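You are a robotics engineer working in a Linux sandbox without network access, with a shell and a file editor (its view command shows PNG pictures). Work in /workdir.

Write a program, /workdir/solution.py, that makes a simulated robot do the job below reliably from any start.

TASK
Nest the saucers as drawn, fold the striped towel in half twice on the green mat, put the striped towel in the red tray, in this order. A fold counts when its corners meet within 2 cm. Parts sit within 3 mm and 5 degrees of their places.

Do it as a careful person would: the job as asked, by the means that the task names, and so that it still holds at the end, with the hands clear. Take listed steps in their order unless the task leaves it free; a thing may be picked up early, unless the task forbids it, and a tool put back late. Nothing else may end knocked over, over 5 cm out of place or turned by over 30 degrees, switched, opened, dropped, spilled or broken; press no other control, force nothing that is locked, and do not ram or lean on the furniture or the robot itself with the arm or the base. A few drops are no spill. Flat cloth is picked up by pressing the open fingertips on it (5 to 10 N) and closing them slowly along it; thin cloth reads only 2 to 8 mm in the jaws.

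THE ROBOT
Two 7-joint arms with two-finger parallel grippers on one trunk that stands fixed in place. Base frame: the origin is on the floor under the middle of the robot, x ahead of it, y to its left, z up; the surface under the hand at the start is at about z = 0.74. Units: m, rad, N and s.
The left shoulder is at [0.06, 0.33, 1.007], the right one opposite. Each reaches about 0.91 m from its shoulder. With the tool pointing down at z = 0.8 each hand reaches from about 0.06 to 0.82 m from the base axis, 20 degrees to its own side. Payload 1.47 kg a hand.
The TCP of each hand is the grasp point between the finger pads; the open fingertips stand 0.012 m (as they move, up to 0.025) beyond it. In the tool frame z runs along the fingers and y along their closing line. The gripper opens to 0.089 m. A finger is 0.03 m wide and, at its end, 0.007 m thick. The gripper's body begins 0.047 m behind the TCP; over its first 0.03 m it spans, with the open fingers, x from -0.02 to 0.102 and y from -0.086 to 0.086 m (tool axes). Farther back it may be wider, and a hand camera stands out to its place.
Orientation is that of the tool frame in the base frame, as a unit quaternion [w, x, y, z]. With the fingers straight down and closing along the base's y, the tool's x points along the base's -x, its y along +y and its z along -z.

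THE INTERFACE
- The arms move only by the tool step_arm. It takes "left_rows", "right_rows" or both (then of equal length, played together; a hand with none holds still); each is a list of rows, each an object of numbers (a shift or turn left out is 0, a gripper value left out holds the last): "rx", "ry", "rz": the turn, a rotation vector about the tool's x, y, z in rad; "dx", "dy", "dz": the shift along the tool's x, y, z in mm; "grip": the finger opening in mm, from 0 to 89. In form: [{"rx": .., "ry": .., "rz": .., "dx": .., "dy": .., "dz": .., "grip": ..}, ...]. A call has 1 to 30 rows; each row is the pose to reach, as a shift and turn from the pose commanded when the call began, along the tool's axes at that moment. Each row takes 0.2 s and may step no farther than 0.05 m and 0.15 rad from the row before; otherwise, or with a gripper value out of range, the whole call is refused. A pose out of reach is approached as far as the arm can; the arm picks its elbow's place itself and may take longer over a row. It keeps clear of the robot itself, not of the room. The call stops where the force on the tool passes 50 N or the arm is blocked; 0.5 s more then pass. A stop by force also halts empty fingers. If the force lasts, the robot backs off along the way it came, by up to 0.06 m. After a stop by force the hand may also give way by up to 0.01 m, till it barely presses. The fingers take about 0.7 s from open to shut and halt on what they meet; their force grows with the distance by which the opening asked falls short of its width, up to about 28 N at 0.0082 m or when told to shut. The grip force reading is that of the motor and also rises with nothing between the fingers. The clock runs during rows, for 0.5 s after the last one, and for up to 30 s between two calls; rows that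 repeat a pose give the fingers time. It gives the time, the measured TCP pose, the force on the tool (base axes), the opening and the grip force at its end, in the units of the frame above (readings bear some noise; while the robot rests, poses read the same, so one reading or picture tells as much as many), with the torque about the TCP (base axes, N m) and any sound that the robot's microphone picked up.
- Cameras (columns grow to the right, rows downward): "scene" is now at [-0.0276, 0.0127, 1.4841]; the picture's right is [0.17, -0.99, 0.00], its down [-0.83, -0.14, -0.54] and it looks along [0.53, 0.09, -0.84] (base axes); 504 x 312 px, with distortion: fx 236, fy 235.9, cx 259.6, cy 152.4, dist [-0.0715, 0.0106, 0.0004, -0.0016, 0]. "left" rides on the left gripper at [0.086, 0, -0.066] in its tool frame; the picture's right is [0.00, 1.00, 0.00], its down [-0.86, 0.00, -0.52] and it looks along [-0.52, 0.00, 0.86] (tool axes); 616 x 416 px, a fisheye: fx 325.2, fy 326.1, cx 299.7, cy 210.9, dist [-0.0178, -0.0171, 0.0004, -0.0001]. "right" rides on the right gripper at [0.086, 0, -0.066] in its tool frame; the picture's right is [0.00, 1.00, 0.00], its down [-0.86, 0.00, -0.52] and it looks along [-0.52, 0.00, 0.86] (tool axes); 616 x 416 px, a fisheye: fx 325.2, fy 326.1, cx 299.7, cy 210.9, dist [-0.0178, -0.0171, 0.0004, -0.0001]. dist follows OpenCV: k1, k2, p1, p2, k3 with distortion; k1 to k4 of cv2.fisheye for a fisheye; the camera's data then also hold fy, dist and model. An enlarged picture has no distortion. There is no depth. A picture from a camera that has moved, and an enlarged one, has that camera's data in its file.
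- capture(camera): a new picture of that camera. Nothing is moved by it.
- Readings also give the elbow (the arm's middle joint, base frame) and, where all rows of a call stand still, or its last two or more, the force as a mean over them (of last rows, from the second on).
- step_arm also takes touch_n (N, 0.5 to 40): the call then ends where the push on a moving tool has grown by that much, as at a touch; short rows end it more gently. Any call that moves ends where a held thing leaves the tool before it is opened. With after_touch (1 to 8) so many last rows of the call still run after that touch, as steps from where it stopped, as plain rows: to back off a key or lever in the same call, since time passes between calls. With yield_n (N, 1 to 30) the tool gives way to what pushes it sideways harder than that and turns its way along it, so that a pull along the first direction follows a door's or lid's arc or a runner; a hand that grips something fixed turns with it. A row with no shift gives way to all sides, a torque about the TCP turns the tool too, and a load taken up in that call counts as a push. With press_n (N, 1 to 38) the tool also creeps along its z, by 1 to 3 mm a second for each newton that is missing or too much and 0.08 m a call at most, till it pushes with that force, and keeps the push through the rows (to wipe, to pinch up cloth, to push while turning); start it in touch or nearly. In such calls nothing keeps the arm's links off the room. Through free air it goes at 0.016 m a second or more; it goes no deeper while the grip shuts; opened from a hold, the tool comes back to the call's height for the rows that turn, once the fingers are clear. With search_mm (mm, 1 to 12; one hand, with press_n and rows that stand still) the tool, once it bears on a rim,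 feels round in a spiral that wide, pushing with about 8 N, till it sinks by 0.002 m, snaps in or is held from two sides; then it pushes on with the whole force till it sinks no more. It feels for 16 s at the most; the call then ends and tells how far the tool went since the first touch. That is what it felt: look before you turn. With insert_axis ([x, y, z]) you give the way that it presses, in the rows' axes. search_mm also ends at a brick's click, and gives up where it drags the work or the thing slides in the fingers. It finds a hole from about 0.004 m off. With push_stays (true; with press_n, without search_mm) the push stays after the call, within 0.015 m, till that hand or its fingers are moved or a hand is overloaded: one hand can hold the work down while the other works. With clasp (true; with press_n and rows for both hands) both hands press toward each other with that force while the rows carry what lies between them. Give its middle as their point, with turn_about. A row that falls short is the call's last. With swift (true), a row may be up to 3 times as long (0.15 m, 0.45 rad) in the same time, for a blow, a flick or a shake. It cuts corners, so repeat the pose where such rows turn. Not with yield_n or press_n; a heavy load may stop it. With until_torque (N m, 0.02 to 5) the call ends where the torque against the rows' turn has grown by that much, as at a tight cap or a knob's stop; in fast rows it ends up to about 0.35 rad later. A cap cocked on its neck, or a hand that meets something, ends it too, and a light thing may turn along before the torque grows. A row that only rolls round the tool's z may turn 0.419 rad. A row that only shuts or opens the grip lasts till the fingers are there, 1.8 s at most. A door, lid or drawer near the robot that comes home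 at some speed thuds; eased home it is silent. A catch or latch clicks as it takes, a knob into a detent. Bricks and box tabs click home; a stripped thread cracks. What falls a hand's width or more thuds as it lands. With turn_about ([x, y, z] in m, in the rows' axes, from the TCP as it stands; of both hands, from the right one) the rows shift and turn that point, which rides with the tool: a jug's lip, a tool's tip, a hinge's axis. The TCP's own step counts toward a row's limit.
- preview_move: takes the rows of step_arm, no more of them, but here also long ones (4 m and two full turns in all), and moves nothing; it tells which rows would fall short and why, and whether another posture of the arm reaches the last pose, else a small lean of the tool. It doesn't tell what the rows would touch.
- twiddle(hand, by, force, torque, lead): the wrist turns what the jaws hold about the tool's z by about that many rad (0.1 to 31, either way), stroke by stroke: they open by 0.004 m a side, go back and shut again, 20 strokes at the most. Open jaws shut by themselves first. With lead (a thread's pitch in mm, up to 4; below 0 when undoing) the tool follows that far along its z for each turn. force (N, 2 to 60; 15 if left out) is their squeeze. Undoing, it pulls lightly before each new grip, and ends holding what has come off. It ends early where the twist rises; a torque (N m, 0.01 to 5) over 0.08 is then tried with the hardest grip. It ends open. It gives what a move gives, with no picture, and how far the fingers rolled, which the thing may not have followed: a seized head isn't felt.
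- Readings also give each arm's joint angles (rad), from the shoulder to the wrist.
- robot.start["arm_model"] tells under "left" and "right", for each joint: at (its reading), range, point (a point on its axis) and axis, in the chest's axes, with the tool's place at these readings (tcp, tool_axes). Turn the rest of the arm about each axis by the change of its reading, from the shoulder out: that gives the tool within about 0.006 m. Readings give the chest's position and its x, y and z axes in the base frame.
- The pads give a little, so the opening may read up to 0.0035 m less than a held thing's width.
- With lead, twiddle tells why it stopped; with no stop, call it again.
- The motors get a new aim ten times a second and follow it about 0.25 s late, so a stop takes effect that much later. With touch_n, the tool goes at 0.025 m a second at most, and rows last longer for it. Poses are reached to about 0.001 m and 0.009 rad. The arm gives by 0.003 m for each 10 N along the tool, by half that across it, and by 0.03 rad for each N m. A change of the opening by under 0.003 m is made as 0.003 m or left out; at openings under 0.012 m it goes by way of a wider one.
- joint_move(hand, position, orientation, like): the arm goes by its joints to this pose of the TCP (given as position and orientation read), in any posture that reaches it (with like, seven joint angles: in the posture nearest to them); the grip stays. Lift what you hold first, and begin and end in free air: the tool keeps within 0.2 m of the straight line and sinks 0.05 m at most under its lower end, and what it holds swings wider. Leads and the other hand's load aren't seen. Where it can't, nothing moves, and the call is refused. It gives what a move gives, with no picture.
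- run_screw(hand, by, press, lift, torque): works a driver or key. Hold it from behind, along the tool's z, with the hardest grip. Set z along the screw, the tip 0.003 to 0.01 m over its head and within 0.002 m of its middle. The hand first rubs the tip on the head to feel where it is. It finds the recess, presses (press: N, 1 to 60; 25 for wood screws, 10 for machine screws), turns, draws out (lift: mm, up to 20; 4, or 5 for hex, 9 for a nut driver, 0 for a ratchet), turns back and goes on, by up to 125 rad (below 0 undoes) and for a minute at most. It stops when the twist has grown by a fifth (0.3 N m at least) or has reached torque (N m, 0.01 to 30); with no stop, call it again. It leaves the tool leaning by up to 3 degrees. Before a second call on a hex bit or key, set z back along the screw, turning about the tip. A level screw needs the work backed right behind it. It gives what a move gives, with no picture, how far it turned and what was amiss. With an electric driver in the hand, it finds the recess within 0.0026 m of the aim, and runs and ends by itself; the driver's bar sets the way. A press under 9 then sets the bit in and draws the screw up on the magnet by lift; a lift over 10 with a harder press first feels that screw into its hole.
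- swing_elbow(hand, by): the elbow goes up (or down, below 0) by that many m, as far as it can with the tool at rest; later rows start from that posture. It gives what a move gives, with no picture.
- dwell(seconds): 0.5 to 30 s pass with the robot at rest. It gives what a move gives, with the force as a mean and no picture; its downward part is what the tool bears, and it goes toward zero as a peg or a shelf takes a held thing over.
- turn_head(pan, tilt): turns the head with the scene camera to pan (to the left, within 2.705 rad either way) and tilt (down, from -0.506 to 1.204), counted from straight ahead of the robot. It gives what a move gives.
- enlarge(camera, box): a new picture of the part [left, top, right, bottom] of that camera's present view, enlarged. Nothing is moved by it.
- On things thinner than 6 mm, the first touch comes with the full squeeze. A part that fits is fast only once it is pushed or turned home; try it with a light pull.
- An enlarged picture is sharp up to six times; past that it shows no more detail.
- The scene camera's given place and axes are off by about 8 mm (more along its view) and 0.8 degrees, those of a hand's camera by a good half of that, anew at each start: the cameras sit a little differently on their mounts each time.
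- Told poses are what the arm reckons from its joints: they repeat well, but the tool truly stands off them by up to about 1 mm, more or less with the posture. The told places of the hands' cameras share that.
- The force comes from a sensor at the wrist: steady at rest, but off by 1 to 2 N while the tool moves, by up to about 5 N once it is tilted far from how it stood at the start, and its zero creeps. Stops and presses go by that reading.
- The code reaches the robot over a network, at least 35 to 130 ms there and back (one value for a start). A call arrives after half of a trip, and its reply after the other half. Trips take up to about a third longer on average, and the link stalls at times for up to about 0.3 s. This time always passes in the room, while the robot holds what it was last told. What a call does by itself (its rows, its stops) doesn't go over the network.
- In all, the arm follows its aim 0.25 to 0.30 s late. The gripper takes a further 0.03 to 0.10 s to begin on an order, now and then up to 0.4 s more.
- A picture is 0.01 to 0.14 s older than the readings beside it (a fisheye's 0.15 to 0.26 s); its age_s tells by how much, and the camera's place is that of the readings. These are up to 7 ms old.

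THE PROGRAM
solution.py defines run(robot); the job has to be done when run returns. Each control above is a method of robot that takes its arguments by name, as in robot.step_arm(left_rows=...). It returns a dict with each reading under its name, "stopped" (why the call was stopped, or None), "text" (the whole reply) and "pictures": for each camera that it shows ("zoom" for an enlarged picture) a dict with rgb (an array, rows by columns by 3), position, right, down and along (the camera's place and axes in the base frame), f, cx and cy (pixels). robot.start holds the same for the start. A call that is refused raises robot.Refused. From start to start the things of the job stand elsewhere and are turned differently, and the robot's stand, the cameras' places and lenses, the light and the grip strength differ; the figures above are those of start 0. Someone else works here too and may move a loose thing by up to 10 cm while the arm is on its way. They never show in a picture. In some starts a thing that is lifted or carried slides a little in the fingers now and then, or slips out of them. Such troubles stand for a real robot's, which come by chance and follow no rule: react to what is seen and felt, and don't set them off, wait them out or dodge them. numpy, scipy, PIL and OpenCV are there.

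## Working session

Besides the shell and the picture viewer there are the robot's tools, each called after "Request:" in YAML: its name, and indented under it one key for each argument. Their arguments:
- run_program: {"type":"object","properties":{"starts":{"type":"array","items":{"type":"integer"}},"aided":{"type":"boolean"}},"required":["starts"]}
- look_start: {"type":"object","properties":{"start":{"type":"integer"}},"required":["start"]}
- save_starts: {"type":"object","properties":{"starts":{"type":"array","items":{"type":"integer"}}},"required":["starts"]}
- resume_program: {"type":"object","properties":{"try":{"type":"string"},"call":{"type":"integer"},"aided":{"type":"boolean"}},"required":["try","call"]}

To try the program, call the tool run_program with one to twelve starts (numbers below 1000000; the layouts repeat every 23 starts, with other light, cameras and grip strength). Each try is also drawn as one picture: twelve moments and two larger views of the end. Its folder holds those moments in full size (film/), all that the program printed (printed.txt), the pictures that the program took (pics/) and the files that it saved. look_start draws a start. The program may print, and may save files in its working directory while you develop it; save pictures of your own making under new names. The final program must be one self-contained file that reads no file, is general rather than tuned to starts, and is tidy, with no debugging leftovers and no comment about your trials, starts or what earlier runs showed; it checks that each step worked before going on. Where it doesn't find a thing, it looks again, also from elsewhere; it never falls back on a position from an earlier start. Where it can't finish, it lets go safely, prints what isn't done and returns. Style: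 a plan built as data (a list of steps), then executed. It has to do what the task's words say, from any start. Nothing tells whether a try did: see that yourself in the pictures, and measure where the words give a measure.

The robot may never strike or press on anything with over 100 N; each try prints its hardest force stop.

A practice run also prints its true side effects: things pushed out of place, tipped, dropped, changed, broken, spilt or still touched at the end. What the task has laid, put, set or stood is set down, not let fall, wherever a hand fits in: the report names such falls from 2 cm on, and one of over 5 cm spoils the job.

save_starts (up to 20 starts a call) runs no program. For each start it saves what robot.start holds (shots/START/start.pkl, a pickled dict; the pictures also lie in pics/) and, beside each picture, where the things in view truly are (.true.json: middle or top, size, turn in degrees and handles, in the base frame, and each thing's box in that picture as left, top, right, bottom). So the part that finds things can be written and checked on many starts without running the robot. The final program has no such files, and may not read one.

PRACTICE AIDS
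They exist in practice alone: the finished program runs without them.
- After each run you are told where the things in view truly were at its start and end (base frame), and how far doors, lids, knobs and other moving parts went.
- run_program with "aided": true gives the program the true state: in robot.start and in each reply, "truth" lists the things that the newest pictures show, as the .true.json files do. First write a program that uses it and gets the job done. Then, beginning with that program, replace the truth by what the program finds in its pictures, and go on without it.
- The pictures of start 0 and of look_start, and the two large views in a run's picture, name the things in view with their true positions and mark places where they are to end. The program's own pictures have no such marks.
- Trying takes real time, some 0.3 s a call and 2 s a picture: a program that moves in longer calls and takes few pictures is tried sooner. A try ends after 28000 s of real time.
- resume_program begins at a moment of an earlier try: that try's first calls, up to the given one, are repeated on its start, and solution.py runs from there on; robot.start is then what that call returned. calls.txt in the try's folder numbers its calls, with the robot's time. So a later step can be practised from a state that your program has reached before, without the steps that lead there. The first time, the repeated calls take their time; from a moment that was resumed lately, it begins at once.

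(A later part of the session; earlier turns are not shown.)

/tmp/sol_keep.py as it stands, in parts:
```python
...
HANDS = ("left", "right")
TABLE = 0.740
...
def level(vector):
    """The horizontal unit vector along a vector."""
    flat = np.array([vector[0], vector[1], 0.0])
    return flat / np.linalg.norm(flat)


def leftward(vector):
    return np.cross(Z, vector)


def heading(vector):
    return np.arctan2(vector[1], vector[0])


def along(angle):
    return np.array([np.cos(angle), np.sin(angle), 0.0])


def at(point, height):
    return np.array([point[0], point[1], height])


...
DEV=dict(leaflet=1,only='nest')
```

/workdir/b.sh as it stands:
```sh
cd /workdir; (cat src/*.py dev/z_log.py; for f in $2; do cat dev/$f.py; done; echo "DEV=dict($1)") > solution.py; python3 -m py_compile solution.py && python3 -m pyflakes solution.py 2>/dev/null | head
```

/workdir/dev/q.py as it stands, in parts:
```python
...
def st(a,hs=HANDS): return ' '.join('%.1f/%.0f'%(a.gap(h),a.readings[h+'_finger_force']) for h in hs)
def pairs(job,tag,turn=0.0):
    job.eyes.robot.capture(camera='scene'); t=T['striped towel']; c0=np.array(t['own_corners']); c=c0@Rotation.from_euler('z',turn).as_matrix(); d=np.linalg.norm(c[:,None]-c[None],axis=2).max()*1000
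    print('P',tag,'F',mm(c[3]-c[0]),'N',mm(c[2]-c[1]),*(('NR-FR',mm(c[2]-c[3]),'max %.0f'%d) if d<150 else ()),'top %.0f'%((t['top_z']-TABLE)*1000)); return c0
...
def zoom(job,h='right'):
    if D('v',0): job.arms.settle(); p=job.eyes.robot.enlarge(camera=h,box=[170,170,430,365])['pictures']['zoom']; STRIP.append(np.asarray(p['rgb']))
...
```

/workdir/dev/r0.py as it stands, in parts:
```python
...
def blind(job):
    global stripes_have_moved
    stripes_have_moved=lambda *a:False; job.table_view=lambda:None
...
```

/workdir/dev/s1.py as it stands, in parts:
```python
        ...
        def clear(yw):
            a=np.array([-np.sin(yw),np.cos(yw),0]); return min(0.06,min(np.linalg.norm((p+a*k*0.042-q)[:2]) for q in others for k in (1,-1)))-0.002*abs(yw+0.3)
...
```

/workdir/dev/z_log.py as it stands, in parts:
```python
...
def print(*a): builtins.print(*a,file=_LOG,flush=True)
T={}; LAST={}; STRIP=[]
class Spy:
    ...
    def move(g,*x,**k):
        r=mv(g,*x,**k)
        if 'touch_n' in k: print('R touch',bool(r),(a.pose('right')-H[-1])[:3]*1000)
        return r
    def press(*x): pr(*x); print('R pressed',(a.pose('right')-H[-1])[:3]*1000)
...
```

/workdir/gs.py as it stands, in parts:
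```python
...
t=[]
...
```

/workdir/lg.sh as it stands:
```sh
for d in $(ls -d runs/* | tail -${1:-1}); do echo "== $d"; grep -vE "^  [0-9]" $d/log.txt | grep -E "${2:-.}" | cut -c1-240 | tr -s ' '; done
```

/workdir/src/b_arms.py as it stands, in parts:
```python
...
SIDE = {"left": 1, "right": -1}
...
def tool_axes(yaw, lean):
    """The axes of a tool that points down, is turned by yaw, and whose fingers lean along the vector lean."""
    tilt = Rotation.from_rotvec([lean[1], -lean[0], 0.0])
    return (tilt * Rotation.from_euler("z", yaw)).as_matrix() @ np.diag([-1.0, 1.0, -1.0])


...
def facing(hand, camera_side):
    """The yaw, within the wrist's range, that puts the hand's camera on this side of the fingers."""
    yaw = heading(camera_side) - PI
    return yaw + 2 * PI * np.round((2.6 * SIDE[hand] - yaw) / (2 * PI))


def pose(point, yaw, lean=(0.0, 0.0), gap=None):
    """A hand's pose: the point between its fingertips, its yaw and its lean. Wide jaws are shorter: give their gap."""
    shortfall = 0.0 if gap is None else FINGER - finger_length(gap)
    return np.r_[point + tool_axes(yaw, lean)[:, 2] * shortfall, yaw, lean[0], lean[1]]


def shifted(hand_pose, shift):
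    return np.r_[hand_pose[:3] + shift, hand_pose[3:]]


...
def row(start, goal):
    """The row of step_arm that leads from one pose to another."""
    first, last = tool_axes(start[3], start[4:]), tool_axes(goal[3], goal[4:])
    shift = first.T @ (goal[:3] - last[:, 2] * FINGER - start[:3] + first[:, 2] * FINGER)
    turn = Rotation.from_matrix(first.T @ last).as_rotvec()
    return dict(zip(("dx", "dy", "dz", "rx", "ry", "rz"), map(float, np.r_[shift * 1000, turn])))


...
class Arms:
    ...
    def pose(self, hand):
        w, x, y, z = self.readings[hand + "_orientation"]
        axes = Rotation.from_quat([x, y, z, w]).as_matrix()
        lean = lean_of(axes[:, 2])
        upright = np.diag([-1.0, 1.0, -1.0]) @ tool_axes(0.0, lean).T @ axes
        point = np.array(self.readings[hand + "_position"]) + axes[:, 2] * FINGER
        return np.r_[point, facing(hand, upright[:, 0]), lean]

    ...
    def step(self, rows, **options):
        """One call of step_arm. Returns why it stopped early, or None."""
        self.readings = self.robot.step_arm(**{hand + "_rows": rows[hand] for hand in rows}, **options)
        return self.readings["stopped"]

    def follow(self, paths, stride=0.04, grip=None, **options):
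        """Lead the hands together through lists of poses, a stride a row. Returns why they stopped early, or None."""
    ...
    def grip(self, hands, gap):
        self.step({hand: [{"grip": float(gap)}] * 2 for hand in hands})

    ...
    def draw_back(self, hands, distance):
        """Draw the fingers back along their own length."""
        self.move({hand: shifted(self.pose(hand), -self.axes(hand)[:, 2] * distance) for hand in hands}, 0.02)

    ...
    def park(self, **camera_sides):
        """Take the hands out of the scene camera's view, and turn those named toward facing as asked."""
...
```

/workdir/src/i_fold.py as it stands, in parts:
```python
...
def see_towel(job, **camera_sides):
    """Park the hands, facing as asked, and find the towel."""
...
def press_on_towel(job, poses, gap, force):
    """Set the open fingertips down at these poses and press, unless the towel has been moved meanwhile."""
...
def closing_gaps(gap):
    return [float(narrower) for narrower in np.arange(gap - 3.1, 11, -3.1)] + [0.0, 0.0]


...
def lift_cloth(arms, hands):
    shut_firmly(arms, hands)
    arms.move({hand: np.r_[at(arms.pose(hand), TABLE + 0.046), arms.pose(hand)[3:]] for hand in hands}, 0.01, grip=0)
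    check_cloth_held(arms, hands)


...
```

```bash
cd /workdir && cat src/d_mat.py src/f_towel.py src/g_job.py
```

```text
# ---------------------------------------------------------------------------------------------- mat and tray

class Rectangle(namedtuple("Rectangle", "centre angle size")):
    """A level rectangle whose first side runs about along x."""

    @property
    def axes(self):
        return np.array([along(self.angle), along(self.angle + PI / 2)])

    def local(self, points):
        return (np.asarray(points) - self.centre) @ self.axes.T

    def point(self, ahead, left):
        return self.centre + np.array([ahead, left]) @ self.axes

    def inset(self, points):
        """How far inside the rectangle the points lie."""
        return (self.size / 2 - np.abs(self.local(points))).min(-1)

    def sides(self):
        """Each side's outward normal, its distance from the centre and its half length."""
        return [(self.axes[i] * sign, self.size[i] / 2, self.size[1 - i] / 2) for i in (0, 1) for sign in (1, -1)]


def grid(centre, half_x, half_y, cell):
    """Points that cover a level rectangle, rows along x and columns along y."""
    xs, ys = np.arange(-half_x, half_x, cell), np.arange(-half_y, half_y, cell)
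    return centre + xs[:, None, None] * X + ys[None, :, None] * Y


def tints(rgb):
    """How much greener than red, and than blue, colours are, whatever their brightness."""
    logs = np.log(np.maximum(rgb, 0) + 8.0)
    return logs[..., 1] - logs[..., 0], logs[..., 1] - logs[..., 2]


def is_mat(rgb):
    over_red, over_blue = tints(rgb)
    return (over_red > 0.27) & (over_blue > -0.12)


def is_red(rgb):
    over_red, over_blue = tints(rgb)
    return (over_red < -0.55) & (over_blue < 0.6)


def tidy(mask, size):
    """The mask without specks and threads under this size."""
    return cv2.morphologyEx(mask.astype(np.uint8), cv2.MORPH_OPEN, np.ones((size, size), np.uint8))


def largest_patch(mask):
    count, labels, stats, _ = cv2.connectedComponentsWithStats(mask.astype(np.uint8), connectivity=4)
    return labels == 1 + np.argmax(stats[1:, cv2.CC_STAT_AREA]) if count > 1 else np.zeros(mask.shape, bool)


def bounding_rectangle(points):
    (_, _), (_, _), degrees = cv2.minAreaRect(points[:, :2].astype(np.float32))
    frame = Rectangle(at(np.zeros(2), points[0, 2]), (np.radians(degrees) + PI / 4) % (PI / 2) - PI / 4, None)
    low, high = np.percentile(frame.local(points), [0.2, 99.8], axis=0)
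    return Rectangle(frame.point(*(low + high) / 2), frame.angle, high - low)


def rough_mat(view):
    """The mat, placed by its right edge since the towel may hide its left one; None if it is not in view."""
    points = grid(np.array([0.55, 0.0, TABLE]), 0.5, 0.8, 0.004)
    patch = largest_patch(tidy(is_mat(cv2.blur(view.colours(points), (3, 3))), 5))
    if patch.sum() * 0.004 ** 2 < 0.3 * MAT_SIZE.prod():
        return None
    seen = bounding_rectangle(points[patch])
    return Rectangle(seen.point(0.0, (MAT_SIZE[1] - seen.size[1]) / 2), seen.angle, MAT_SIZE)


def mat_edges(view, mat, search):
    """Where the mat meets the bare table: the number of the side, and the ray in the camera's axes."""
    offsets = np.arange(-search - 0.006, search + 0.006, 0.0005)
    found = []
    for number, (normal, distance, half) in enumerate(mat.sides()):
        bases = mat.centre + normal * distance + np.arange(0.012 - half, half - 0.01, 0.008)[:, None] * leftward(normal)
        lines = bases[:, None] + offsets[:, None] * normal
        rgb = np.mean([view.colours(lines + leftward(normal) * shift) for shift in (-0.002, 0.0, 0.002)], axis=0)
        over_red, over_blue = tints(rgb)
        green, wood = is_mat(rgb), (over_red < 0.0) & (over_red > -0.45) & (over_blue > 0.07)
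        for line, red, inside, outside in zip(lines, rgb[..., 0], green, wood):
            ends = np.flatnonzero(inside[:-20] & inside[3:-17] & outside[17:-3] & outside[20:])
            if len(ends) == 0:
                continue
            first = ends[len(ends) // 2] if ends[-1] - ends[0] < 20 else ends[0]
            profile = red[first:first + 21]
            dark, light = profile[:4].mean(), profile[-4:].mean()
            if light > 1.6 * dark:
                edge = line[first] + normal * 0.0005 * (np.sum(np.clip((light - profile) / (light - dark), 0, 1)) - 0.5)
                found.append((number, *unit((edge - view.position) @ view.axes)))
    return np.array(found).reshape(-1, 4)


def calibrate(views, mat):
    """Find the mat and the errors of the cameras' mounts together, so that all views agree on the mat's edges."""
    cameras = sorted({view.camera for view in views})
    spreads = np.concatenate([np.repeat([0.008, 0.014] if camera == "scene" else [0.004, 0.008], 3)
                              for camera in cameras])

    def unpack(values):
        mounts = dict(zip(cameras, values[5:].reshape(-1, 6)))
        for view in views:
            view.remount(mounts[view.camera])
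        return Rectangle(at(values, TABLE), values[2], values[3:5]), mounts

    def misses(values):
        sides = unpack(values)[0].sides()
        normals, distances = np.array([side[0] for side in sides]), np.array([side[1] for side in sides])
        parts = []
        for view, found in zip(views, edges):
            rays, numbers = found[:, 1:] @ view.axes.T, found[:, 0].astype(int)
            points = view.position + rays * ((TABLE - view.position[2]) / rays[:, 2:])
            parts.append(((points - at(values, TABLE)) * normals[numbers]).sum(1) - distances[numbers])
        return np.concatenate(parts)

    def residuals(values, tolerance):
        miss = misses(values) / tolerance
        return np.r_[0.5 * np.sign(miss) * np.sqrt(np.log1p(miss ** 2)),
                     values[5:] / spreads, (values[3:5] - MAT_SIZE) / 0.001]

    values = np.r_[mat.centre[:2], mat.angle, MAT_SIZE, np.zeros(len(spreads))]
    for search, tolerances in ((0.045, (0.02, 0.005)), (0.012, (0.002,)), (0.004, (0.0007,))):
        edges = [mat_edges(view, unpack(values)[0], search) for view in views]
        for tolerance in tolerances:
            values = least_squares(residuals, values, args=(tolerance,), x_scale=0.005, max_nfev=25).x
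    miss = np.abs(misses(values))
    if min(len(found) for found in edges) < 15 or np.median(miss) > 0.0015:
        raise Trouble("the cameras do not agree on the mat")
    return unpack(values)


def find_tray(view):
    """The tray's rim; None if it is not wholly in view."""
    points = grid(np.array([0.65, 0.3, TRAY_RIM]), 0.45, 0.5, 0.003)
    patch = largest_patch(tidy(is_red(cv2.blur(view.colours(points), (3, 3))), 3))
    if patch.sum() < 1000:
        return None
    seen = bounding_rectangle(points[patch])
    return seen if np.abs(np.sort(seen.size) - TRAY_SIZE).max() < 0.035 else None


# ---------------------------------------------------------------------------------------------- the towel in a picture

CELL = 0.0015


class Towel(namedtuple("Towel", "far_left near_left near_right far_right area")):
    """The outline of the towel as it lies. Its stripes run from its right edge to its left."""

    @property
    def centre(self):
        return np.mean(self[:4], axis=0)

    @property
    def ahead(self):
        return level(self.far_left + self.far_right - self.near_left - self.near_right)

    @property
    def left(self):
        return level(self.far_left + self.near_left - self.far_right - self.near_right)

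    def misfit(self, depth, width):
        """By how much the worst of its edges differs from those of a rectangle of this size."""
        edges = [apart(self[i], self[(i + 1) % 4]) for i in range(4)]
        return np.abs(np.array(edges) - [depth, width, depth, width]).max()


def is_stripe(rgb):
    over_red, over_blue = tints(rgb)
    return (over_blue < -0.25) & (over_red - over_blue > 0.38)


def closed(mask, size):
    disc = cv2.getStructuringElement(cv2.MORPH_ELLIPSE, (size, size))
    return cv2.morphologyEx(mask.astype(np.uint8), cv2.MORPH_CLOSE, disc) > 0


def towel_ground(mat):
    """The part of the table where the towel can lie."""
    return grid(at(mat.point(0.06, 0.16), TABLE + 0.003), 0.32, 0.39, CELL)


def towel_patch(view, mat, points):
    """Which of the points the towel covers, and which its stripes."""
    rgb = cv2.GaussianBlur(view.colours(points), (5, 5), 0.8)
    stripes = tidy(is_stripe(rgb), 3) > 0
    striped = largest_patch(closed(stripes, 41))
    between = tidy(striped & ~stripes, 9) > 0
    if between.sum() < 200:
        return None, None
    colours = np.stack(tints(rgb), -1)
    inset = mat.inset(points)
    white = np.median(colours[between], axis=0)
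    wood = np.median(colours[(inset < -0.01) & (inset > -0.04) & (mat.local(points)[..., 0] > 0.2)], axis=0)
    pale = np.linalg.norm(colours - white, axis=-1) < 0.55 * np.linalg.norm(wood - white)
    brightness = np.median(rgb[between][:, 0])
    near_stripes = cv2.distanceTransform((~striped).astype(np.uint8), cv2.DIST_L2, 3) * CELL < 0.075
    cloth = np.where(inset > 0.003, ~is_mat(rgb) & ~is_red(rgb), pale & (rgb[..., 0] > 0.3 * brightness))
    patch = largest_patch(tidy(closed((cloth | stripes) & near_stripes, 5), 5))
    return patch, stripes & patch


def stripe_direction(stripes):
    """The direction of the stripes, toward the left."""
    smooth = cv2.GaussianBlur(stripes.astype(np.float32), (0, 0), 2.5)
    by_x, by_y = np.gradient(smooth)
    return leftward(along(0.5 * np.arctan2(2 * np.sum(by_x * by_y), np.sum(by_x ** 2 - by_y ** 2))))


def find_towel(view, mat):
    """The towel's outline; None if it is not seen."""
    points = towel_ground(mat)
    patch, stripes = towel_patch(view, mat, points)
    if patch is None:
        return None
    left = stripe_direction(stripes)
    covered = at(np.zeros(2), TABLE) + points[patch] * [1, 1, 0]
    corners = []
    for ahead_sign, left_sign in ((1, 1), (-1, 1), (-1, -1), (1, -1)):
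        outward = level(left * left_sign - leftward(left) * ahead_sign)
        corners.append(covered[np.argsort(covered @ outward)[-6:]].mean(0) + outward * 0.003)
    return Towel(*corners, patch.sum() * CELL ** 2)


def stripes_have_moved(before, after, mat):
    """Whether stripes show where there were none. Arms in the view only hide stripes, so they do not count."""
    points = towel_ground(mat)
    old, new = (is_stripe(cv2.GaussianBlur(view.colours(points), (5, 5), 0.8)) for view in (before, after))
    strange = tidy(new & ~cv2.dilate(old.astype(np.uint8), np.ones((5, 5), np.uint8)).astype(bool), 3)
    return strange.sum() > 0.025 * old.sum()


# ---------------------------------------------------------------------------------------------- the job's state

class Job:
    """The robot, and what is known about the table."""

    def __init__(self, robot):
        self.arms, self.eyes = Arms(robot), Eyes(robot)
        self.mat = None
        self.stack = None
        self.nested = []
        self.handled = set()
        self.towel_view = None

    def hand_view(self):
        self.arms.settle()
        return self.eyes.look("right")

    def table_view(self):
        return self.eyes.enlarge(self.mat.point(0.0, 0.04), 0.25, 0.30)


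def survey(job):
    """Find the mat, and learn from its edges how the cameras sit on their mounts."""
    arms, eyes = job.arms, job.eyes
    arms.unwind()
    for aim in ((0.5, 0.0), (0.5, -0.3), (0.5, 0.3), (0.8, 0.0)):
        mat = rough_mat(eyes.aim_head(aim))
        if mat is not None:
            break
    else:
        raise Trouble("the green mat is not in sight")
    eyes.aim_head(mat.centre)
    views = [eyes.enlarge(mat.point(0.0, 0.04), 0.25, 0.30)]
    for yaw, ahead, height in ((-1.5 * PI, 0.0, 0.96), (-PI, -0.02, 0.96), (-0.3, 0.03, 0.90), (-PI / 2, 0.0, 0.96)):
        arms.move({"right": pose(at(mat.point(ahead, -0.14), height), yaw)}, grip=89)
        views.append(job.hand_view())
    job.mat, mounts = calibrate(views, mat)
    eyes.mounts.update(mounts)
```

View /workdir/start0/pics/000_scene.png

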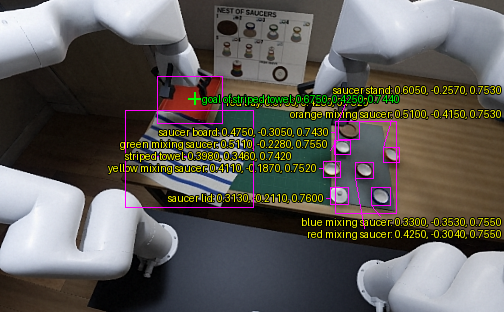

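```bash
cd /workdir && cat gs.py && cat > dev/h1.py <<'E'
def D(k,v): return DEV.get(k,v)
def main(job):
    a=job.arms; t=see_towel(job,left=Y,right=-Y); blind(job); pairs(job,'flat')
    ahead=t.ahead; left=leftward(ahead); F=D('F',8)
    edge=(t.far_right+t.near_right)/2
    holds={"left":(t.far_left+t.near_left)/2-left*D('pi',0.025),"right":edge+left*D('po',0.02)}
    def line(f,h,lean,gap=None): return {k:pose(holds[k]+ahead*f+Z*h,facing(k,left*SIDE[k]),ahead*lean,gap) for k in HANDS}
    for i,(g,to) in enumerate(D('G',[(44,24),(86,36),(86,36)])):
        if i==0: press_on_towel(job,line(0,0.002,0),g,F)
        else:
            a.move(line(0,0.010,0)); a.grip(HANDS,g); a.move(line(0,0.005,0,g)); a.press(HANDS,F)
        a.step({h:[{'grip':x} for x in closing_gaps(g) if x>=to] for h in HANDS},press_n=F)
        pairs(job,'tent')
        if i:
            a.move(line(0,0.010,0)); a.grip(HANDS,60); a.move({'right':shifted(a.pose('right'),-left*0.05+Z*0.02)})
            a.move({'right':pose(edge-left*0.02+Z*0.025,facing('right',-left),left*0.55)}); zoom(job); pairs(job,'free')
            a.move({'right':shifted(line(0,0.03,0)['right'],-left*0.05)}); a.move(line(0,0.02,0))
    print('W edge',edge.tolist(),ahead.tolist(),holds['left'].tolist())
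E
sh b.sh "$(cat dev/m2.txt)" "r0 h1"
```

```text
import sys,glob,cv2,numpy as np
# gs.py N cols : strips of the last N runs, tiled in a grid
t=[]
for d in sorted(glob.glob('runs/*'))[-int(sys.argv[1]):]:
    i=cv2.imread(d+'/strip.png'); h=i.shape[1]*3//4; t+=[i[k:k+h] for k in range(0,i.shape[0],h)]
c=int(sys.argv[2]); t+=[t[0]*0]*(-len(t)%c)
cv2.imwrite('v_a.png',np.vstack([np.hstack(t[i:i+c]) for i in range(0,len(t),c)]))
```

Request:
resume_program:
  try: "116_start2"
  call: 75
  aided: true

```text
start 2: the program ran to its end; ended at 189 s after 40 calls; force stops 0; side effects: brush towel is still touched; picture: runs/129_start2/film.png
truly, at the start (base frame, m): blue mixing saucer middle [0.295, -0.347, 0.755], turned -71.0 degrees; green mixing saucer middle [0.503, -0.18, 0.755], turned 83.0 degrees; yellow mixing saucer middle [0.405, -0.156, 0.755], turned 110.0 degrees; orange mixing saucer middle [0.593, -0.335, 0.755], turned 157.0 degrees; red mixing saucer middle [0.43, -0.354, 0.755], turned -104.0 degrees; saucer lid middle [0.279, -0.161, 0.759], turned 6.0 degrees; striped towel middle [0.371, 0.467, 0.732], its own corners [[0.49, 0.613, 0.635], [0.198, 0.625, 0.682], [0.258, 0.246, 0.742], [0.553, 0.295, 0.744]], 86% lying open; green mat top [0.475, 0.1, 0.74], turned -90.0 degrees; linen tray top [0.675, 0.475, 0.744], turned -90.0 degrees; saucer board middle [0.475, -0.255, 0.743], turned -90.0 degrees; saucer stand middle [0.605, -0.207, 0.753], turned -90.0 degrees; red tray middle [0.675, 0.475, 0.752], turned -90.0 degrees
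truly, at the end (base frame, m): blue mixing saucer middle [0.295, -0.347, 0.755], turned -71.0 degrees; green mixing saucer middle [0.503, -0.18, 0.755], turned 83.0 degrees; yellow mixing saucer middle [0.405, -0.156, 0.755], turned 110.0 degrees; orange mixing saucer middle [0.593, -0.335, 0.755], turned 157.0 degrees; red mixing saucer middle [0.43, -0.354, 0.755], turned -104.0 degrees; saucer lid middle [0.279, -0.161, 0.759], turned 6.0 degrees; striped towel middle [0.453, 0.045, 0.747], its own corners [[0.557, -0.052, 0.741], [0.364, -0.054, 0.741], [0.362, -0.06, 0.744], [0.545, -0.06, 0.746]], 35% lying open; green mat top [0.475, 0.1, 0.74], turned -90.0 degrees; linen tray top [0.675, 0.475, 0.744], turned -90.0 degrees; saucer board middle [0.475, -0.255, 0.743], turned -90.0 degrees; saucer stand middle [0.605, -0.207, 0.753], turned -90.0 degrees; red tray middle [0.675, 0.475, 0.752], turned -90.0 degrees
```

```bash
cd /workdir && sh lg.sh 1 "^(P|W|END|CRASH)"; python3 gs.py 1 2
```

```text
== runs/129_start2
W 3 at [2,-30] rot 2 edges [306,211,302,210] F[-3,-4] N[-4,-3]
W flat F [-3,-4,5] N [-4,-3,3] NR-FR [-298,-6,-2] top 15
W tent F [-9,-6,5] N [-2,-5,3] NR-FR [-278,-4,-2] top 26
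W tent F [-11,-6,5] N [-2,-4,3] NR-FR [-230,-3,-2] top 35
W free F [-11,-8,5] N [-2,-5,3] NR-FR [-230,-2,-2] top 35
W tent F [-11,-8,5] N [-1,-5,3] NR-FR [-181,0,-2] top 37
W free F [-12,-8,5] N [-2,-6,4] NR-FR [-183,0,-1] top 32
W edge [0.45560238101907763, -0.06091587585633023, 0.7400000000000001] [0.9996695881741783, 0.025704366937719887, 0.0] [0.44968490829402624, 0.12408459968202458, 0.7400000000000001]
```

View /workdir/v_a.png

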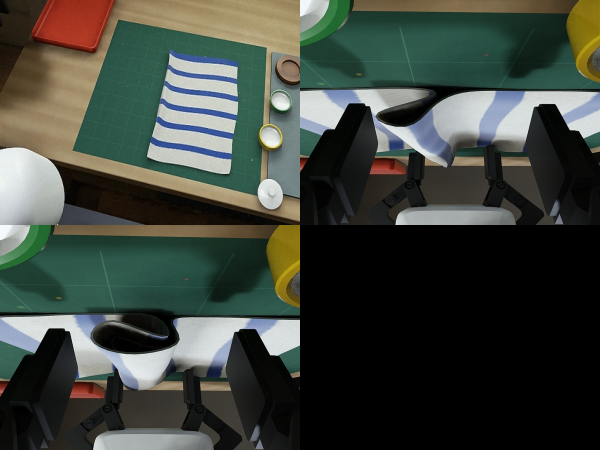

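```bash
cd /workdir && cat > dev/h2.py <<'E'
def D(k,v): return DEV.get(k,v)
def jaw(place,hand,ahead,gap,lean):
    yaw=facing(hand,leftward(ahead)*SIDE[hand]); across=tool_axes(yaw,ahead*lean)[:,1]; across=across*np.sign(across@ahead)
    return pose(place+across*gap/2000,yaw,ahead*lean,gap)
def take(job,t):
    a=job.arms; ahead=t.ahead; left=leftward(ahead); F=D('F',8); g0,g1=D('g',(56,36)); L=D('lean',0.6)
    cor={'left':t.near_left,'right':t.near_right}; ins={'left':D('il',0.02),'right':D('ir',0.006)}
    def gath(g,h=0.002): return {k:pose(cor[k]-left*SIDE[k]*(ins[k]+g0/1000-g/2000)+ahead*D('ax',0.016)+Z*h,facing(k,-ahead)) for k in HANDS}
    first=gath(g0); press_on_towel(job,first,g0,F)
    gs=[x for x in closing_gaps(g0) if x>=g1]
    a.step({k:[dict(row(first[k],gath(x)[k]),grip=x) for x in gs] for k in HANDS},press_n=F)
    mid={k:at(a.pose(k),TABLE)-ahead*D('ax',0.016) for k in HANDS}
    a.move({k:shifted(a.pose(k),Z*0.012-ahead*0.0) for k in HANDS}); pairs(job,'tent')
    a.move({k:shifted(a.pose(k),Z*0.03-ahead*0.02) for k in HANDS})
    if D('v',1): zoom(job,'right'); zoom(job,'left')
    G=D('G',30); z=D('z',0.0055); dep=D('dep',0.012)
    a.move({k:jaw(mid[k]-ahead*0.02+Z*0.03,k,ahead,G,L) for k in HANDS},grip=G)
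    a.move({k:jaw(mid[k]-ahead*0.015+Z*z,k,ahead,G,L) for k in HANDS},0.01)
    a.move({k:jaw(mid[k]+ahead*dep+Z*z,k,ahead,G,L) for k in HANDS},0.005); print('W F',[a.readings[k+'_ft_force'] for k in HANDS])
    if D('v',1): zoom(job,'right'); zoom(job,'left')
    st0={k:jaw(mid[k]+ahead*dep+Z*z,k,ahead,G,L) for k in HANDS}
    gs=closing_gaps(G)
    a.step({k:[dict(row(st0[k],jaw(mid[k]+ahead*dep+Z*(z+D('up',0.004)*(1-x/G)),k,ahead,max(x,5),L)),grip=x) for x in gs] for k in HANDS}); s=st(a)
    lift_cloth(a,HANDS); pairs(job,'lifted '+s+' > '+st(a))
    if D('v',1): zoom(job,'right'); zoom(job,'left')
def main(job):
    t=see_towel(job,left=-X,right=-X); blind(job); pairs(job,'flat'); STRIP.clear(); take(job,t)
E
sh b.sh "$(cat dev/m2.txt)" "r0 h2"
```

```text
(no output)
```

Request:
resume_program:
  try: "116_start2"
  call: 75
  aided: true

```text
start 2: the program ran to its end; ended at 182 s after 24 calls; force stops 2, the hardest at 57 N; side effects: none; picture: runs/130_start2/film.png
truly, at the start (base frame, m): blue mixing saucer middle [0.295, -0.347, 0.755], turned -71.0 degrees; green mixing saucer middle [0.503, -0.18, 0.755], turned 83.0 degrees; yellow mixing saucer middle [0.405, -0.156, 0.755], turned 110.0 degrees; orange mixing saucer middle [0.593, -0.335, 0.755], turned 157.0 degrees; red mixing saucer middle [0.43, -0.354, 0.755], turned -104.0 degrees; saucer lid middle [0.279, -0.161, 0.759], turned 6.0 degrees; striped towel middle [0.371, 0.467, 0.732], its own corners [[0.49, 0.613, 0.635], [0.198, 0.625, 0.682], [0.258, 0.246, 0.742], [0.553, 0.295, 0.744]], 86% lying open; green mat top [0.475, 0.1, 0.74], turned -90.0 degrees; linen tray top [0.675, 0.475, 0.744], turned -90.0 degrees; saucer board middle [0.475,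 -0.255, 0.743], turned -90.0 degrees; saucer stand middle [0.605, -0.207, 0.753], turned -90.0 degrees; red tray middle [0.675, 0.475, 0.752], turned -90.0 degrees
truly, at the end (base frame, m): blue mixing saucer middle [0.295, -0.347, 0.755], turned -71.0 degrees; green mixing saucer middle [0.503, -0.18, 0.755], turned 83.0 degrees; yellow mixing saucer middle [0.405, -0.156, 0.755], turned 110.0 degrees; orange mixing saucer middle [0.593, -0.335, 0.755], turned 157.0 degrees; red mixing saucer middle [0.43, -0.354, 0.755], turned -104.0 degrees; saucer lid middle [0.279, -0.161, 0.759], turned 6.0 degrees; striped towel middle [0.451, 0.045, 0.742], its own corners [[0.607, -0.052, 0.741], [0.31, -0.054, 0.741], [0.305, -0.06, 0.742], [0.602, -0.057, 0.746]], 52% lying open; green mat top [0.475, 0.1, 0.74], turned -90.0 degrees; linen tray top [0.675, 0.475, 0.744], turned -90.0 degrees; saucer board middle [0.475, -0.255, 0.743], turned -90.0 degrees; saucer stand middle [0.605, -0.207, 0.753], turned -90.0 degrees
```

```bash
cd /workdir && sh lg.sh 1 "^(P|W|END|CRASH)"; python3 gs.py 1 2
```

```text
== runs/130_start2
W 7 at [2,-30] rot 2 edges [305,211,302,210] F[-3,-4] N[-4,-3]
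W flat F [-3,-4,5] N [-4,-3,3] NR-FR [-298,-6,-2] top 15
W tent F [-5,-5,5] N [-4,-1,5] NR-FR [-295,8,14] top 27
CRASH ['File "solution.py", line 1403, in take', 'File "solution.py", line 190, in move', 'File "solution.py", line 186, in follow'] <run_path>.Trouble: the left hand does not get to [0.3 0.1 0.8]
```

View /workdir/v_a.png

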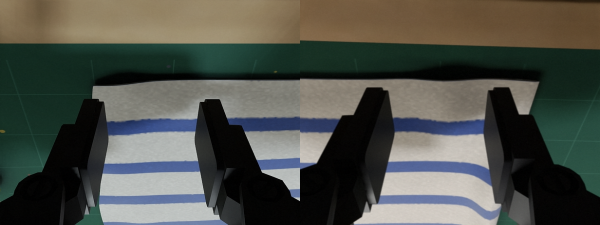

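```bash
cd /workdir && tail -22 runs/130_start2/log.txt | cut -c1-200
```

```text
  11 t158.0 left [0.3122, 0.1058, 0.766] F [0.1, 7.9, 4.7] op 0.0477 0.1 j [0.565, -2.405] stopped in row 2 (left hand): the force on the tool passed i
  11 t158.0 right [0.3191, -0.0401, 0.7637] F [-0.2, -7.2, 0.0] op 0.0542 0.1 j [0.578, -2.176] stopped in row 2 (left hand): the force on the tool passed i
  12 t159.6 left [0.3124, 0.1069, 0.7657] F [-1.2, 9.6, 8.3] op 0.0471 0.1 j [0.564, -2.398] 
  12 t159.6 right [0.3199, -0.0392, 0.7628] F [-2.9, -8.0, 7.8] op 0.0552 0.0 j [0.574, -2.169] 
  13 t161.4 left [0.3128, 0.101, 0.7672] F [1.3, 16.9, 7.7] op 0.0335 0.1 j [0.565, -2.353] 
  13 t161.4 right [0.3209, -0.0318, 0.7657] F [-1.9, -12.6, 10.3] op 0.0344 0.1 j [0.581, -2.164] 
  14 t162.7 left [0.3114, 0.1006, 0.775] F [1.7, 13.0, -2.5] op 0.0344 0.1 j [0.572, -2.405] 
  14 t162.7 right [0.3195, -0.033, 0.7741] F [-1.6, -13.3, 2.1] op 0.036 0.0 j [0.599, -2.192] 
W tent F [-5,-5,5] N [-4,-1,5] NR-FR [-295,8,14]  top 27
  16 t163.6 left [0.291, 0.1009, 0.8047] F [1.6, 13.7, -2.1] op 0.0344 0.0 j [0.574, -2.489] 
  16 t163.6 right [0.2991, -0.033, 0.8038] F [-1.3, -13.8, 1.9] op 0.0357 0.0 j [0.663, -2.285] 
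  21 t168.7 left [0.2796, 0.1233, 0.7914] F [-0.8, -0.3, -0.1] op 0.0301 0.0 j [0.614, -1.583] stopped in row 11 (right hand): the force on the tool passed
  21 t168.7 right [0.3011, -0.052, 0.7906] F [-0.6, -1.5, -0.7] op 0.0295 0.1 j [0.627, -1.196] stopped in row 11 (right hand): the force on the tool passed
  22 t175.2 left [0.2804, 0.1087, 0.7793] F [0.0, 0.0, -0.1] op 0.0301 0.0 j [0.342, 2.681] 
  22 t175.2 right [0.2921, -0.0383, 0.7805] F [0.0, -0.3, -0.3] op 0.0295 0.2 j [0.778, 2.681] 
  23 t180.7 left [0.2806, 0.1036, 0.7749] F [0.2, -0.1, 0.0] op 0.0301 0.1 j [-1.742, 3.058] 
  23 t180.7 right [0.2885, -0.0337, 0.7755] F [-0.2, -0.7, 0.0] op 0.0295 0.1 j [-1.435, 3.072] 
    # 23 left hand out of reach, approached as far as the arm can: row 7 (row 7: joint 2, 7 at its end (1 is at the shoulder); short by 0.002 m and 0.14 rad)
  24 t181.7 left [0.2844, 0.1051, 0.7749] F [-0.1, 0.0, -0.2] op 0.0301 0.2 j [-1.747, 3.063] 
  24 t181.7 right [0.2973, -0.0321, 0.7744] F [-0.3, 0.1, 0.0] op 0.0295 0.0 j [-1.393, 3.081] 
    # 24 left hand out of reach, approached as far as the arm can: row 2 (row 2: joint 2, 7 at its end (1 is at the shoulder); short by 0.006 m and 0.087 rad)
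CRASH ['File "solution.py", line 1403, in take', 'File "solution.py", line 190, in move', 'File "solution.py", line 186, in follow'] <run_path>.Trouble: the left hand does not get to [0.3 0.1 0.8]
```

```bash
cd /workdir && cat > dev/h2.py <<'E'
def D(k,v): return DEV.get(k,v)
def jaw(place,hand,ahead,gap,lean):
    yaw=facing(hand,leftward(ahead)*SIDE[hand]); across=tool_axes(yaw,ahead*lean)[:,1]; across=across*np.sign(across@ahead)
    return pose(place+across*gap/2000,yaw,ahead*lean,gap)
def take(job,t,k):
    a=job.arms; ahead=t.ahead; left=leftward(ahead); F=D('F',8); g0,g1=D('g',(56,36)); L=D('lean',0.6)
    cor={'left':t.near_left,'right':t.near_right}[k]; ins={'left':D('il',0.02),'right':D('ir',0.004)}[k]
    def gath(g,h=0.002): return pose(cor-left*SIDE[k]*(ins+g0/1000-g/2000)+ahead*D('ax',0.016)+Z*h,facing(k,ahead))
    first=gath(g0); press_on_towel(job,{k:first},g0,F)
    gs=[x for x in closing_gaps(g0) if x>=g1]
    a.step({k:[dict(row(first,gath(x)),grip=x) for x in gs]},press_n=F)
    mid=at(a.pose(k),TABLE)-ahead*D('ax',0.016)
    a.move({k:shifted(a.pose(k),Z*0.04)},0.015); pairs(job,'tent')
    if D('v',1): a.move({k:pose(mid+Z*0.04,facing(k,-ahead),ahead*0.4)}); zoom(job,k); a.move({k:pose(mid+Z*0.04,facing(k,ahead))})
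    G=D('G',30); z=D('z',0.0055); dep=D('dep',0.012)
    a.move({k:jaw(mid-ahead*0.02+Z*0.03,k,ahead,G,L)},grip=G)
    a.move({k:jaw(mid-ahead*0.015+Z*z,k,ahead,G,L)},0.01)
    a.move({k:jaw(mid+ahead*dep+Z*z,k,ahead,G,L)},0.005); print('W F',a.readings[k+'_ft_force'],a.readings[k+'_joint angles'])
    if D('v',1): zoom(job,k)
    st0=jaw(mid+ahead*dep+Z*z,k,ahead,G,L)
    a.step({k:[dict(row(st0,jaw(mid+ahead*dep+Z*(z+D('up',0.004)*(1-x/G)),k,ahead,max(x,5),L)),grip=x) for x in closing_gaps(G)]}); s=st(a)
    if D('v',1): zoom(job,k)
    lift_cloth(a,[k]); pairs(job,'lifted '+s+' > '+st(a))
    if D('v',1): zoom(job,k)
def main(job):
    t=see_towel(job,left=X,right=X); blind(job); pairs(job,'flat'); STRIP.clear(); take(job,t,'right')
E
sh b.sh "$(cat dev/m2.txt)" "r0 h2"
```

```text
(no output)
```

Request:
resume_program:
  try: "116_start2"
  call: 75
  aided: true

```text
start 2: the program ran to its end; ended at 188 s after 31 calls; force stops 0; side effects: brush towel is still touched; picture: runs/131_start2/film.png
truly, at the start (base frame, m): blue mixing saucer middle [0.295, -0.347, 0.755], turned -71.0 degrees; green mixing saucer middle [0.503, -0.18, 0.755], turned 83.0 degrees; yellow mixing saucer middle [0.405, -0.156, 0.755], turned 110.0 degrees; orange mixing saucer middle [0.593, -0.335, 0.755], turned 157.0 degrees; red mixing saucer middle [0.43, -0.354, 0.755], turned -104.0 degrees; saucer lid middle [0.279, -0.161, 0.759], turned 6.0 degrees; striped towel middle [0.371, 0.467, 0.732], its own corners [[0.49, 0.613, 0.635], [0.198, 0.625, 0.682], [0.258, 0.246, 0.742], [0.553, 0.295, 0.744]], 86% lying open; green mat top [0.475, 0.1, 0.74], turned -90.0 degrees; linen tray top [0.675, 0.475, 0.744], turned -90.0 degrees; saucer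 board middle [0.475, -0.255, 0.743], turned -90.0 degrees; saucer stand middle [0.605, -0.207, 0.753], turned -90.0 degrees; red tray middle [0.675, 0.475, 0.752], turned -90.0 degrees
truly, at the end (base frame, m): blue mixing saucer middle [0.295, -0.347, 0.755], turned -71.0 degrees; green mixing saucer middle [0.503, -0.18, 0.755], turned 83.0 degrees; yellow mixing saucer middle [0.405, -0.156, 0.755], turned 110.0 degrees; orange mixing saucer middle [0.593, -0.335, 0.755], turned 157.0 degrees; red mixing saucer middle [0.43, -0.354, 0.755], turned -104.0 degrees; saucer lid middle [0.279, -0.161, 0.759], turned 6.0 degrees; striped towel middle [0.452, 0.044, 0.744], its own corners [[0.607, -0.052, 0.741], [0.311, -0.056, 0.742], [0.318, -0.055, 0.795], [0.603, -0.058, 0.746]], 52% lying open; green mat top [0.475, 0.1, 0.74], turned -90.0 degrees; linen tray top [0.675, 0.475, 0.744], turned -90.0 degrees; saucer board middle [0.475, -0.255, 0.743], turned -90.0 degrees; saucer stand middle [0.605, -0.207, 0.753], turned -90.0 degrees; red tray middle [0.675, 0.475, 0.752], turned -90.0 degrees
```

```bash
cd /workdir && sh lg.sh 1 "^(P|W|END|CRASH|  +#)"; python3 gs.py 1 2
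```

```text
== runs/131_start2
W 4 at [2,-30] rot 2 edges [304,211,302,210] F[-3,-4] N[-4,-3]
W flat F [-3,-4,5] N [-4,-3,3] NR-FR [-298,-6,-2] top 15
W tent F [-5,-6,5] N [-4,-7,3] NR-FR [-295,-2,-2] top 15
W F [-0.4, -0.5, 0.1] [-0.682, -0.614, 1.906, 2.744, 0.091, 0.002, 2.8]
W lifted 24.5/0 1.5/22 > 24.5/0 1.5/22 F [-4,-6,5] N [7,1,53] NR-FR [-285,3,49] top 55
```

View /workdir/v_a.png

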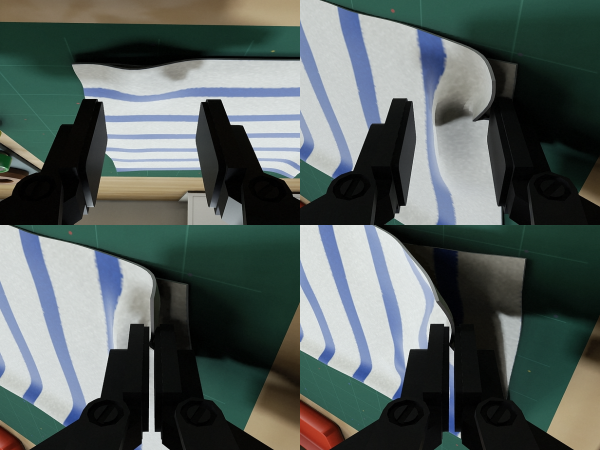

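```bash
cd /workdir && python3 - <<'E'
s=open('dev/h2.py').read()
s=s.replace("""    st0=jaw(mid""","""    if D('to',0):
        mid=mid+left*((cor-left*SIDE[k]*D('to',0)-mid)@left); a.move({k:jaw(mid+ahead*dep+Z*z,k,ahead,G,L)},0.006)
        if D('v',1): zoom(job,k)
    st0=jaw(mid""")
open('dev/h2.py','w').write(s)
E
sh b.sh "$(cat dev/m2.txt),ir=0.04,g=(68,38),to=0.025" "r0 h2"
```

```text
(no output)
```

Request:
resume_program:
  try: "116_start2"
  call: 75
  aided: true

```text
start 2: the program ran to its end; ended at 193 s after 34 calls; force stops 0; side effects: brush towel is still touched; picture: runs/132_start2/film.png
truly, at the start (base frame, m): blue mixing saucer middle [0.295, -0.347, 0.755], turned -71.0 degrees; green mixing saucer middle [0.503, -0.18, 0.755], turned 83.0 degrees; yellow mixing saucer middle [0.405, -0.156, 0.755], turned 110.0 degrees; orange mixing saucer middle [0.593, -0.335, 0.755], turned 157.0 degrees; red mixing saucer middle [0.43, -0.354, 0.755], turned -104.0 degrees; saucer lid middle [0.279, -0.161, 0.759], turned 6.0 degrees; striped towel middle [0.371, 0.467, 0.732], its own corners [[0.49, 0.613, 0.635], [0.198, 0.625, 0.682], [0.258, 0.246, 0.742], [0.553, 0.295, 0.744]], 86% lying open; green mat top [0.475, 0.1, 0.74], turned -90.0 degrees; linen tray top [0.675, 0.475, 0.744], turned -90.0 degrees; saucer board middle [0.475, -0.255, 0.743], turned -90.0 degrees; saucer stand middle [0.605, -0.207, 0.753], turned -90.0 degrees; red tray middle [0.675, 0.475, 0.752], turned -90.0 degrees
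truly, at the end (base frame, m): blue mixing saucer middle [0.295, -0.347, 0.755], turned -71.0 degrees; green mixing saucer middle [0.503, -0.18, 0.755], turned 83.0 degrees; yellow mixing saucer middle [0.405, -0.156, 0.755], turned 110.0 degrees; orange mixing saucer middle [0.593, -0.335, 0.755], turned 157.0 degrees; red mixing saucer middle [0.43, -0.354, 0.755], turned -104.0 degrees; saucer lid middle [0.279, -0.161, 0.759], turned 6.0 degrees; striped towel middle [0.451, 0.043, 0.745], its own corners [[0.606, -0.053, 0.741], [0.314, -0.056, 0.741], [0.314, -0.06, 0.794], [0.598, -0.061, 0.746]], 51% lying open; green mat top [0.475, 0.1, 0.74], turned -90.0 degrees; linen tray top [0.675, 0.475, 0.744], turned -90.0 degrees; saucer board middle [0.475, -0.255, 0.743], turned -90.0 degrees; saucer stand middle [0.605, -0.207, 0.753], turned -90.0 degrees; red tray middle [0.675, 0.475, 0.752], turned -90.0 degrees
```

```bash
cd /workdir && sh lg.sh 1 "^(P|W|END|CRASH|  +#)"; python3 gs.py 1 3
```

```text
== runs/132_start2
W 4 at [2,-30] rot 2 edges [304,211,302,210] F[-3,-4] N[-4,-3]
W flat F [-3,-4,5] N [-4,-3,3] NR-FR [-298,-6,-2] top 15
W tent F [-7,-6,5] N [-5,-3,5] NR-FR [-295,22,0] top 22
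W F [-0.4, -0.3, -0.2] [2.442, 0.74, -1.124, 2.583, 0.532, 0.117, 2.492]
W lifted 24.5/0 1.9/22 > 24.5/0 1.9/22 F [-8,-8,5] N [-1,-4,54] NR-FR [-285,1,49] top 58
```

View /workdir/v_a.png

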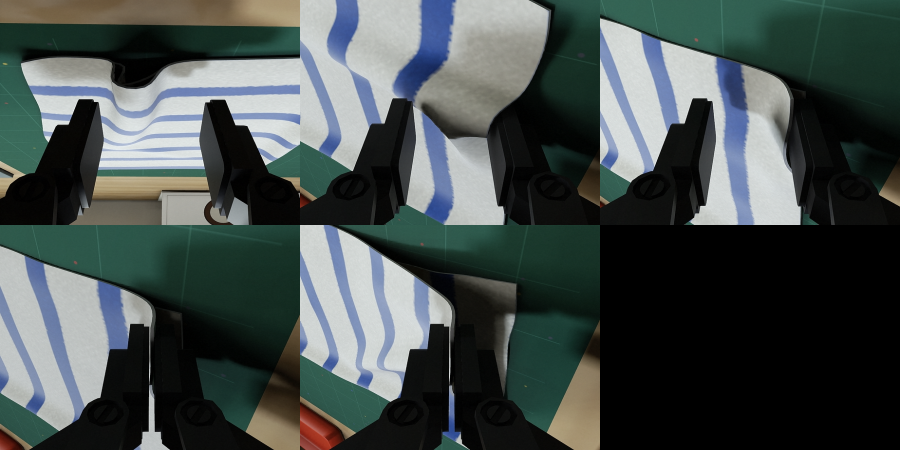

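```bash
cd /workdir && cat > dev/h3.py <<'E'
def D(k,v): return V.get(k,DEV.get(k,v))
V={}
def jaw(place,hand,ahead,gap,lean,turn=0.0):
    d=along(heading(ahead)+turn); yaw=facing(hand,leftward(d)*SIDE[hand]); ax=tool_axes(yaw,d*lean); across=ax[:,1]*np.sign(ax[:,1]@d)
    return pose(place+across*gap/2000,yaw,d*lean,gap)
def take(job,k='right'):
    a=job.arms; job.eyes.robot.capture(camera='scene'); c=np.array(T['striped towel']['own_corners']); c[:,2]=TABLE
    ahead=level(c[0]-c[1]); left=leftward(ahead); F=D('F',8); g0,g1=D('g',(70,50)); L=D('lean',0.5); tn=D('turn',0.0)
    cor=(c[1]+c[2])/2; ins=D('ir',0.035); ax=D('ax',0.018)
    def gath(g,h=0.002): return pose(cor+left*(ins+g0/1000-g/2000)+ahead*ax+Z*h,facing(k,ahead))
    first=gath(g0); press_on_towel(job,{k:first},g0,F)
    gs=[x for x in closing_gaps(g0) if x>=g1-1]
    a.step({k:[dict(row(first,gath(x)),grip=x) for x in gs]},press_n=F)
    mid=at(a.pose(k),TABLE)-ahead*ax
    a.move({k:shifted(a.pose(k),Z*0.04)},0.015); pairs(job,'tent %s'%V)
    if D('v',0)>1: a.move({k:pose(mid+Z*0.04,facing(k,-ahead),ahead*0.4)}); zoom(job,k); a.move({k:pose(mid+Z*0.04,facing(k,ahead))})
    G=D('G',30); z=0.007*np.sin(L)+D('z',0.0)
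    if tn: mid=mid+leftward(along(heading(ahead)+tn))*np.sign(tn)*D('side',0.011)
    def J(x,h,y=0.0,g=G,turn=tn): return jaw(mid+ahead*x+left*y+Z*(z+h),k,ahead,g,L,turn)
    a.move({k:J(-0.02,0.03)},grip=G); a.move({k:J(-0.015,0.001)},0.01)
    S=D('S',[(0.006,0),(0.014,0.005),(0.02,0.014)])
    a.follow({k:[J(x,h) for x,h in S]},0.004); f=a.readings[k+'_ft_force'][2]
    if D('v',0): zoom(job,k)
    x,h=S[-1]; y=(cor+left*D('to',0)-mid)@left if D('to',0) else 0.0
    if y or tn: a.move({k:J(x+D('x2',0.0),h,y,turn=0)},0.006); x+=D('x2',0.0)
    a.step({k:[dict(row(J(x,h,y,turn=0),J(x,h,y,max(q,5),0)),grip=q) for q in closing_gaps(G)]}); s=st(a,[k])
    lift_cloth(a,[k]); pairs(job,'   lifted '+s+' > '+st(a,[k]))
    if D('v',0): zoom(job,k)
    a.move({k:jaw(cor+left*((mid+left*y-cor)@left)+ahead*0.016+Z*0.008,k,ahead,4,L)},0.01); a.grip([k],20); a.draw_back([k],0.06)
    a.move({k:pose(cor+Z*0.08+left*0.05,facing(k,ahead))})
def main(job):
    job.arms.park(right=X); blind(job); job.towel_view=None; pairs(job,'flat')
    for v in DEV['L']: V.clear(); V.update(v); take(job)
    pairs(job,'end')
E
sh b.sh "$(cat dev/m2.txt),v=1,L=[{},dict(turn=0.5),dict(lean=0.35),dict(turn=-0.5),dict(g=(75,45),turn=0.5,lean=0.6)]" "r0 h3"
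```

```text
(no output)
```

Request:
resume_program:
  try: "116_start2"
  call: 75
  aided: true

```text
start 2: the program ran to its end; ended at 210 s after 49 calls; force stops 0; side effects: brush towel is still touched; picture: runs/133_start2/film.png
truly, at the start (base frame, m): blue mixing saucer middle [0.295, -0.347, 0.755], turned -71.0 degrees; green mixing saucer middle [0.503, -0.18, 0.755], turned 83.0 degrees; yellow mixing saucer middle [0.405, -0.156, 0.755], turned 110.0 degrees; orange mixing saucer middle [0.593, -0.335, 0.755], turned 157.0 degrees; red mixing saucer middle [0.43, -0.354, 0.755], turned -104.0 degrees; saucer lid middle [0.279, -0.161, 0.759], turned 6.0 degrees; striped towel middle [0.371, 0.467, 0.732], its own corners [[0.49, 0.613, 0.635], [0.198, 0.625, 0.682], [0.258, 0.246, 0.742], [0.553, 0.295, 0.744]], 86% lying open; green mat top [0.475, 0.1, 0.74], turned -90.0 degrees; linen tray top [0.675, 0.475, 0.744], turned -90.0 degrees; saucer board middle [0.475, -0.255, 0.743], turned -90.0 degrees; saucer stand middle [0.605, -0.207, 0.753], turned -90.0 degrees; red tray middle [0.675, 0.475, 0.752], turned -90.0 degrees
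truly, at the end (base frame, m): blue mixing saucer middle [0.295, -0.347, 0.755], turned -72.0 degrees; green mixing saucer middle [0.503, -0.18, 0.755], turned 83.0 degrees; yellow mixing saucer middle [0.405, -0.156, 0.755], turned 110.0 degrees; orange mixing saucer middle [0.593, -0.335, 0.755], turned 157.0 degrees; red mixing saucer middle [0.43, -0.354, 0.755], turned -104.0 degrees; saucer lid middle [0.279, -0.161, 0.759], turned 6.0 degrees; striped towel middle [0.453, 0.045, 0.747], its own corners [[0.607, -0.052, 0.741], [0.309, -0.036, 0.749], [0.31, -0.045, 0.777], [0.599, -0.058, 0.746]], 49% lying open; green mat top [0.475, 0.1, 0.74], turned -90.0 degrees; linen tray top [0.675, 0.475, 0.744], turned -90.0 degrees; saucer board middle [0.475, -0.255, 0.743], turned -90.0 degrees; saucer stand middle [0.605, -0.207, 0.753], turned -90.0 degrees; red tray middle [0.675, 0.475, 0.752], turned -90.0 degrees
```

```bash
cd /workdir && sh lg.sh 1 "^(P|W|END|CRASH|  +#)"; python3 gs.py 1 4
```

```text
== runs/133_start2
W flat F [-3,-4,5] N [-4,-3,3] NR-FR [-298,-6,-2] top 15
W tent {} F [-6,-6,5] N [-4,-4,3] NR-FR [-297,10,-2] top 17
W lifted 2.8/5 > 2.5/22 F [-6,-6,5] N [-2,-3,12] NR-FR [-281,5,52] top 62
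W tent {'turn': 0.5} F [-8,-6,5] N [-6,-1,3] NR-FR [-297,19,-2] top 22
 # 42 right hand out of reach, approached as far as the arm can: row 3 (row 3: joint 2, 7 at its end (1 is at the shoulder); short by 0.001 m and 0.07 rad)
 # 43 right hand out of reach, approached as far as the arm can: row 7 (row 7: joint 2, 7 at its end (1 is at the shoulder); short by 0.005 m and 0.017 rad)
W lifted 2.5/22 > 2.5/22 F [-8,-6,5] N [1,-10,29] NR-FR [-289,12,33] top 62
 # 49 right hand out of reach, approached as far as the arm can: row 1 (row 1: joint 2, 7 at its end (1 is at the shoulder); short by 0.007 m and 0.07 rad)
CRASH ['File "solution.py", line 1413, in take', 'File "solution.py", line 190, in move', 'File "solution.py", line 186, in follow'] <run_path>.Trouble: the right hand does not get to [0.3 0. 0.8]
```

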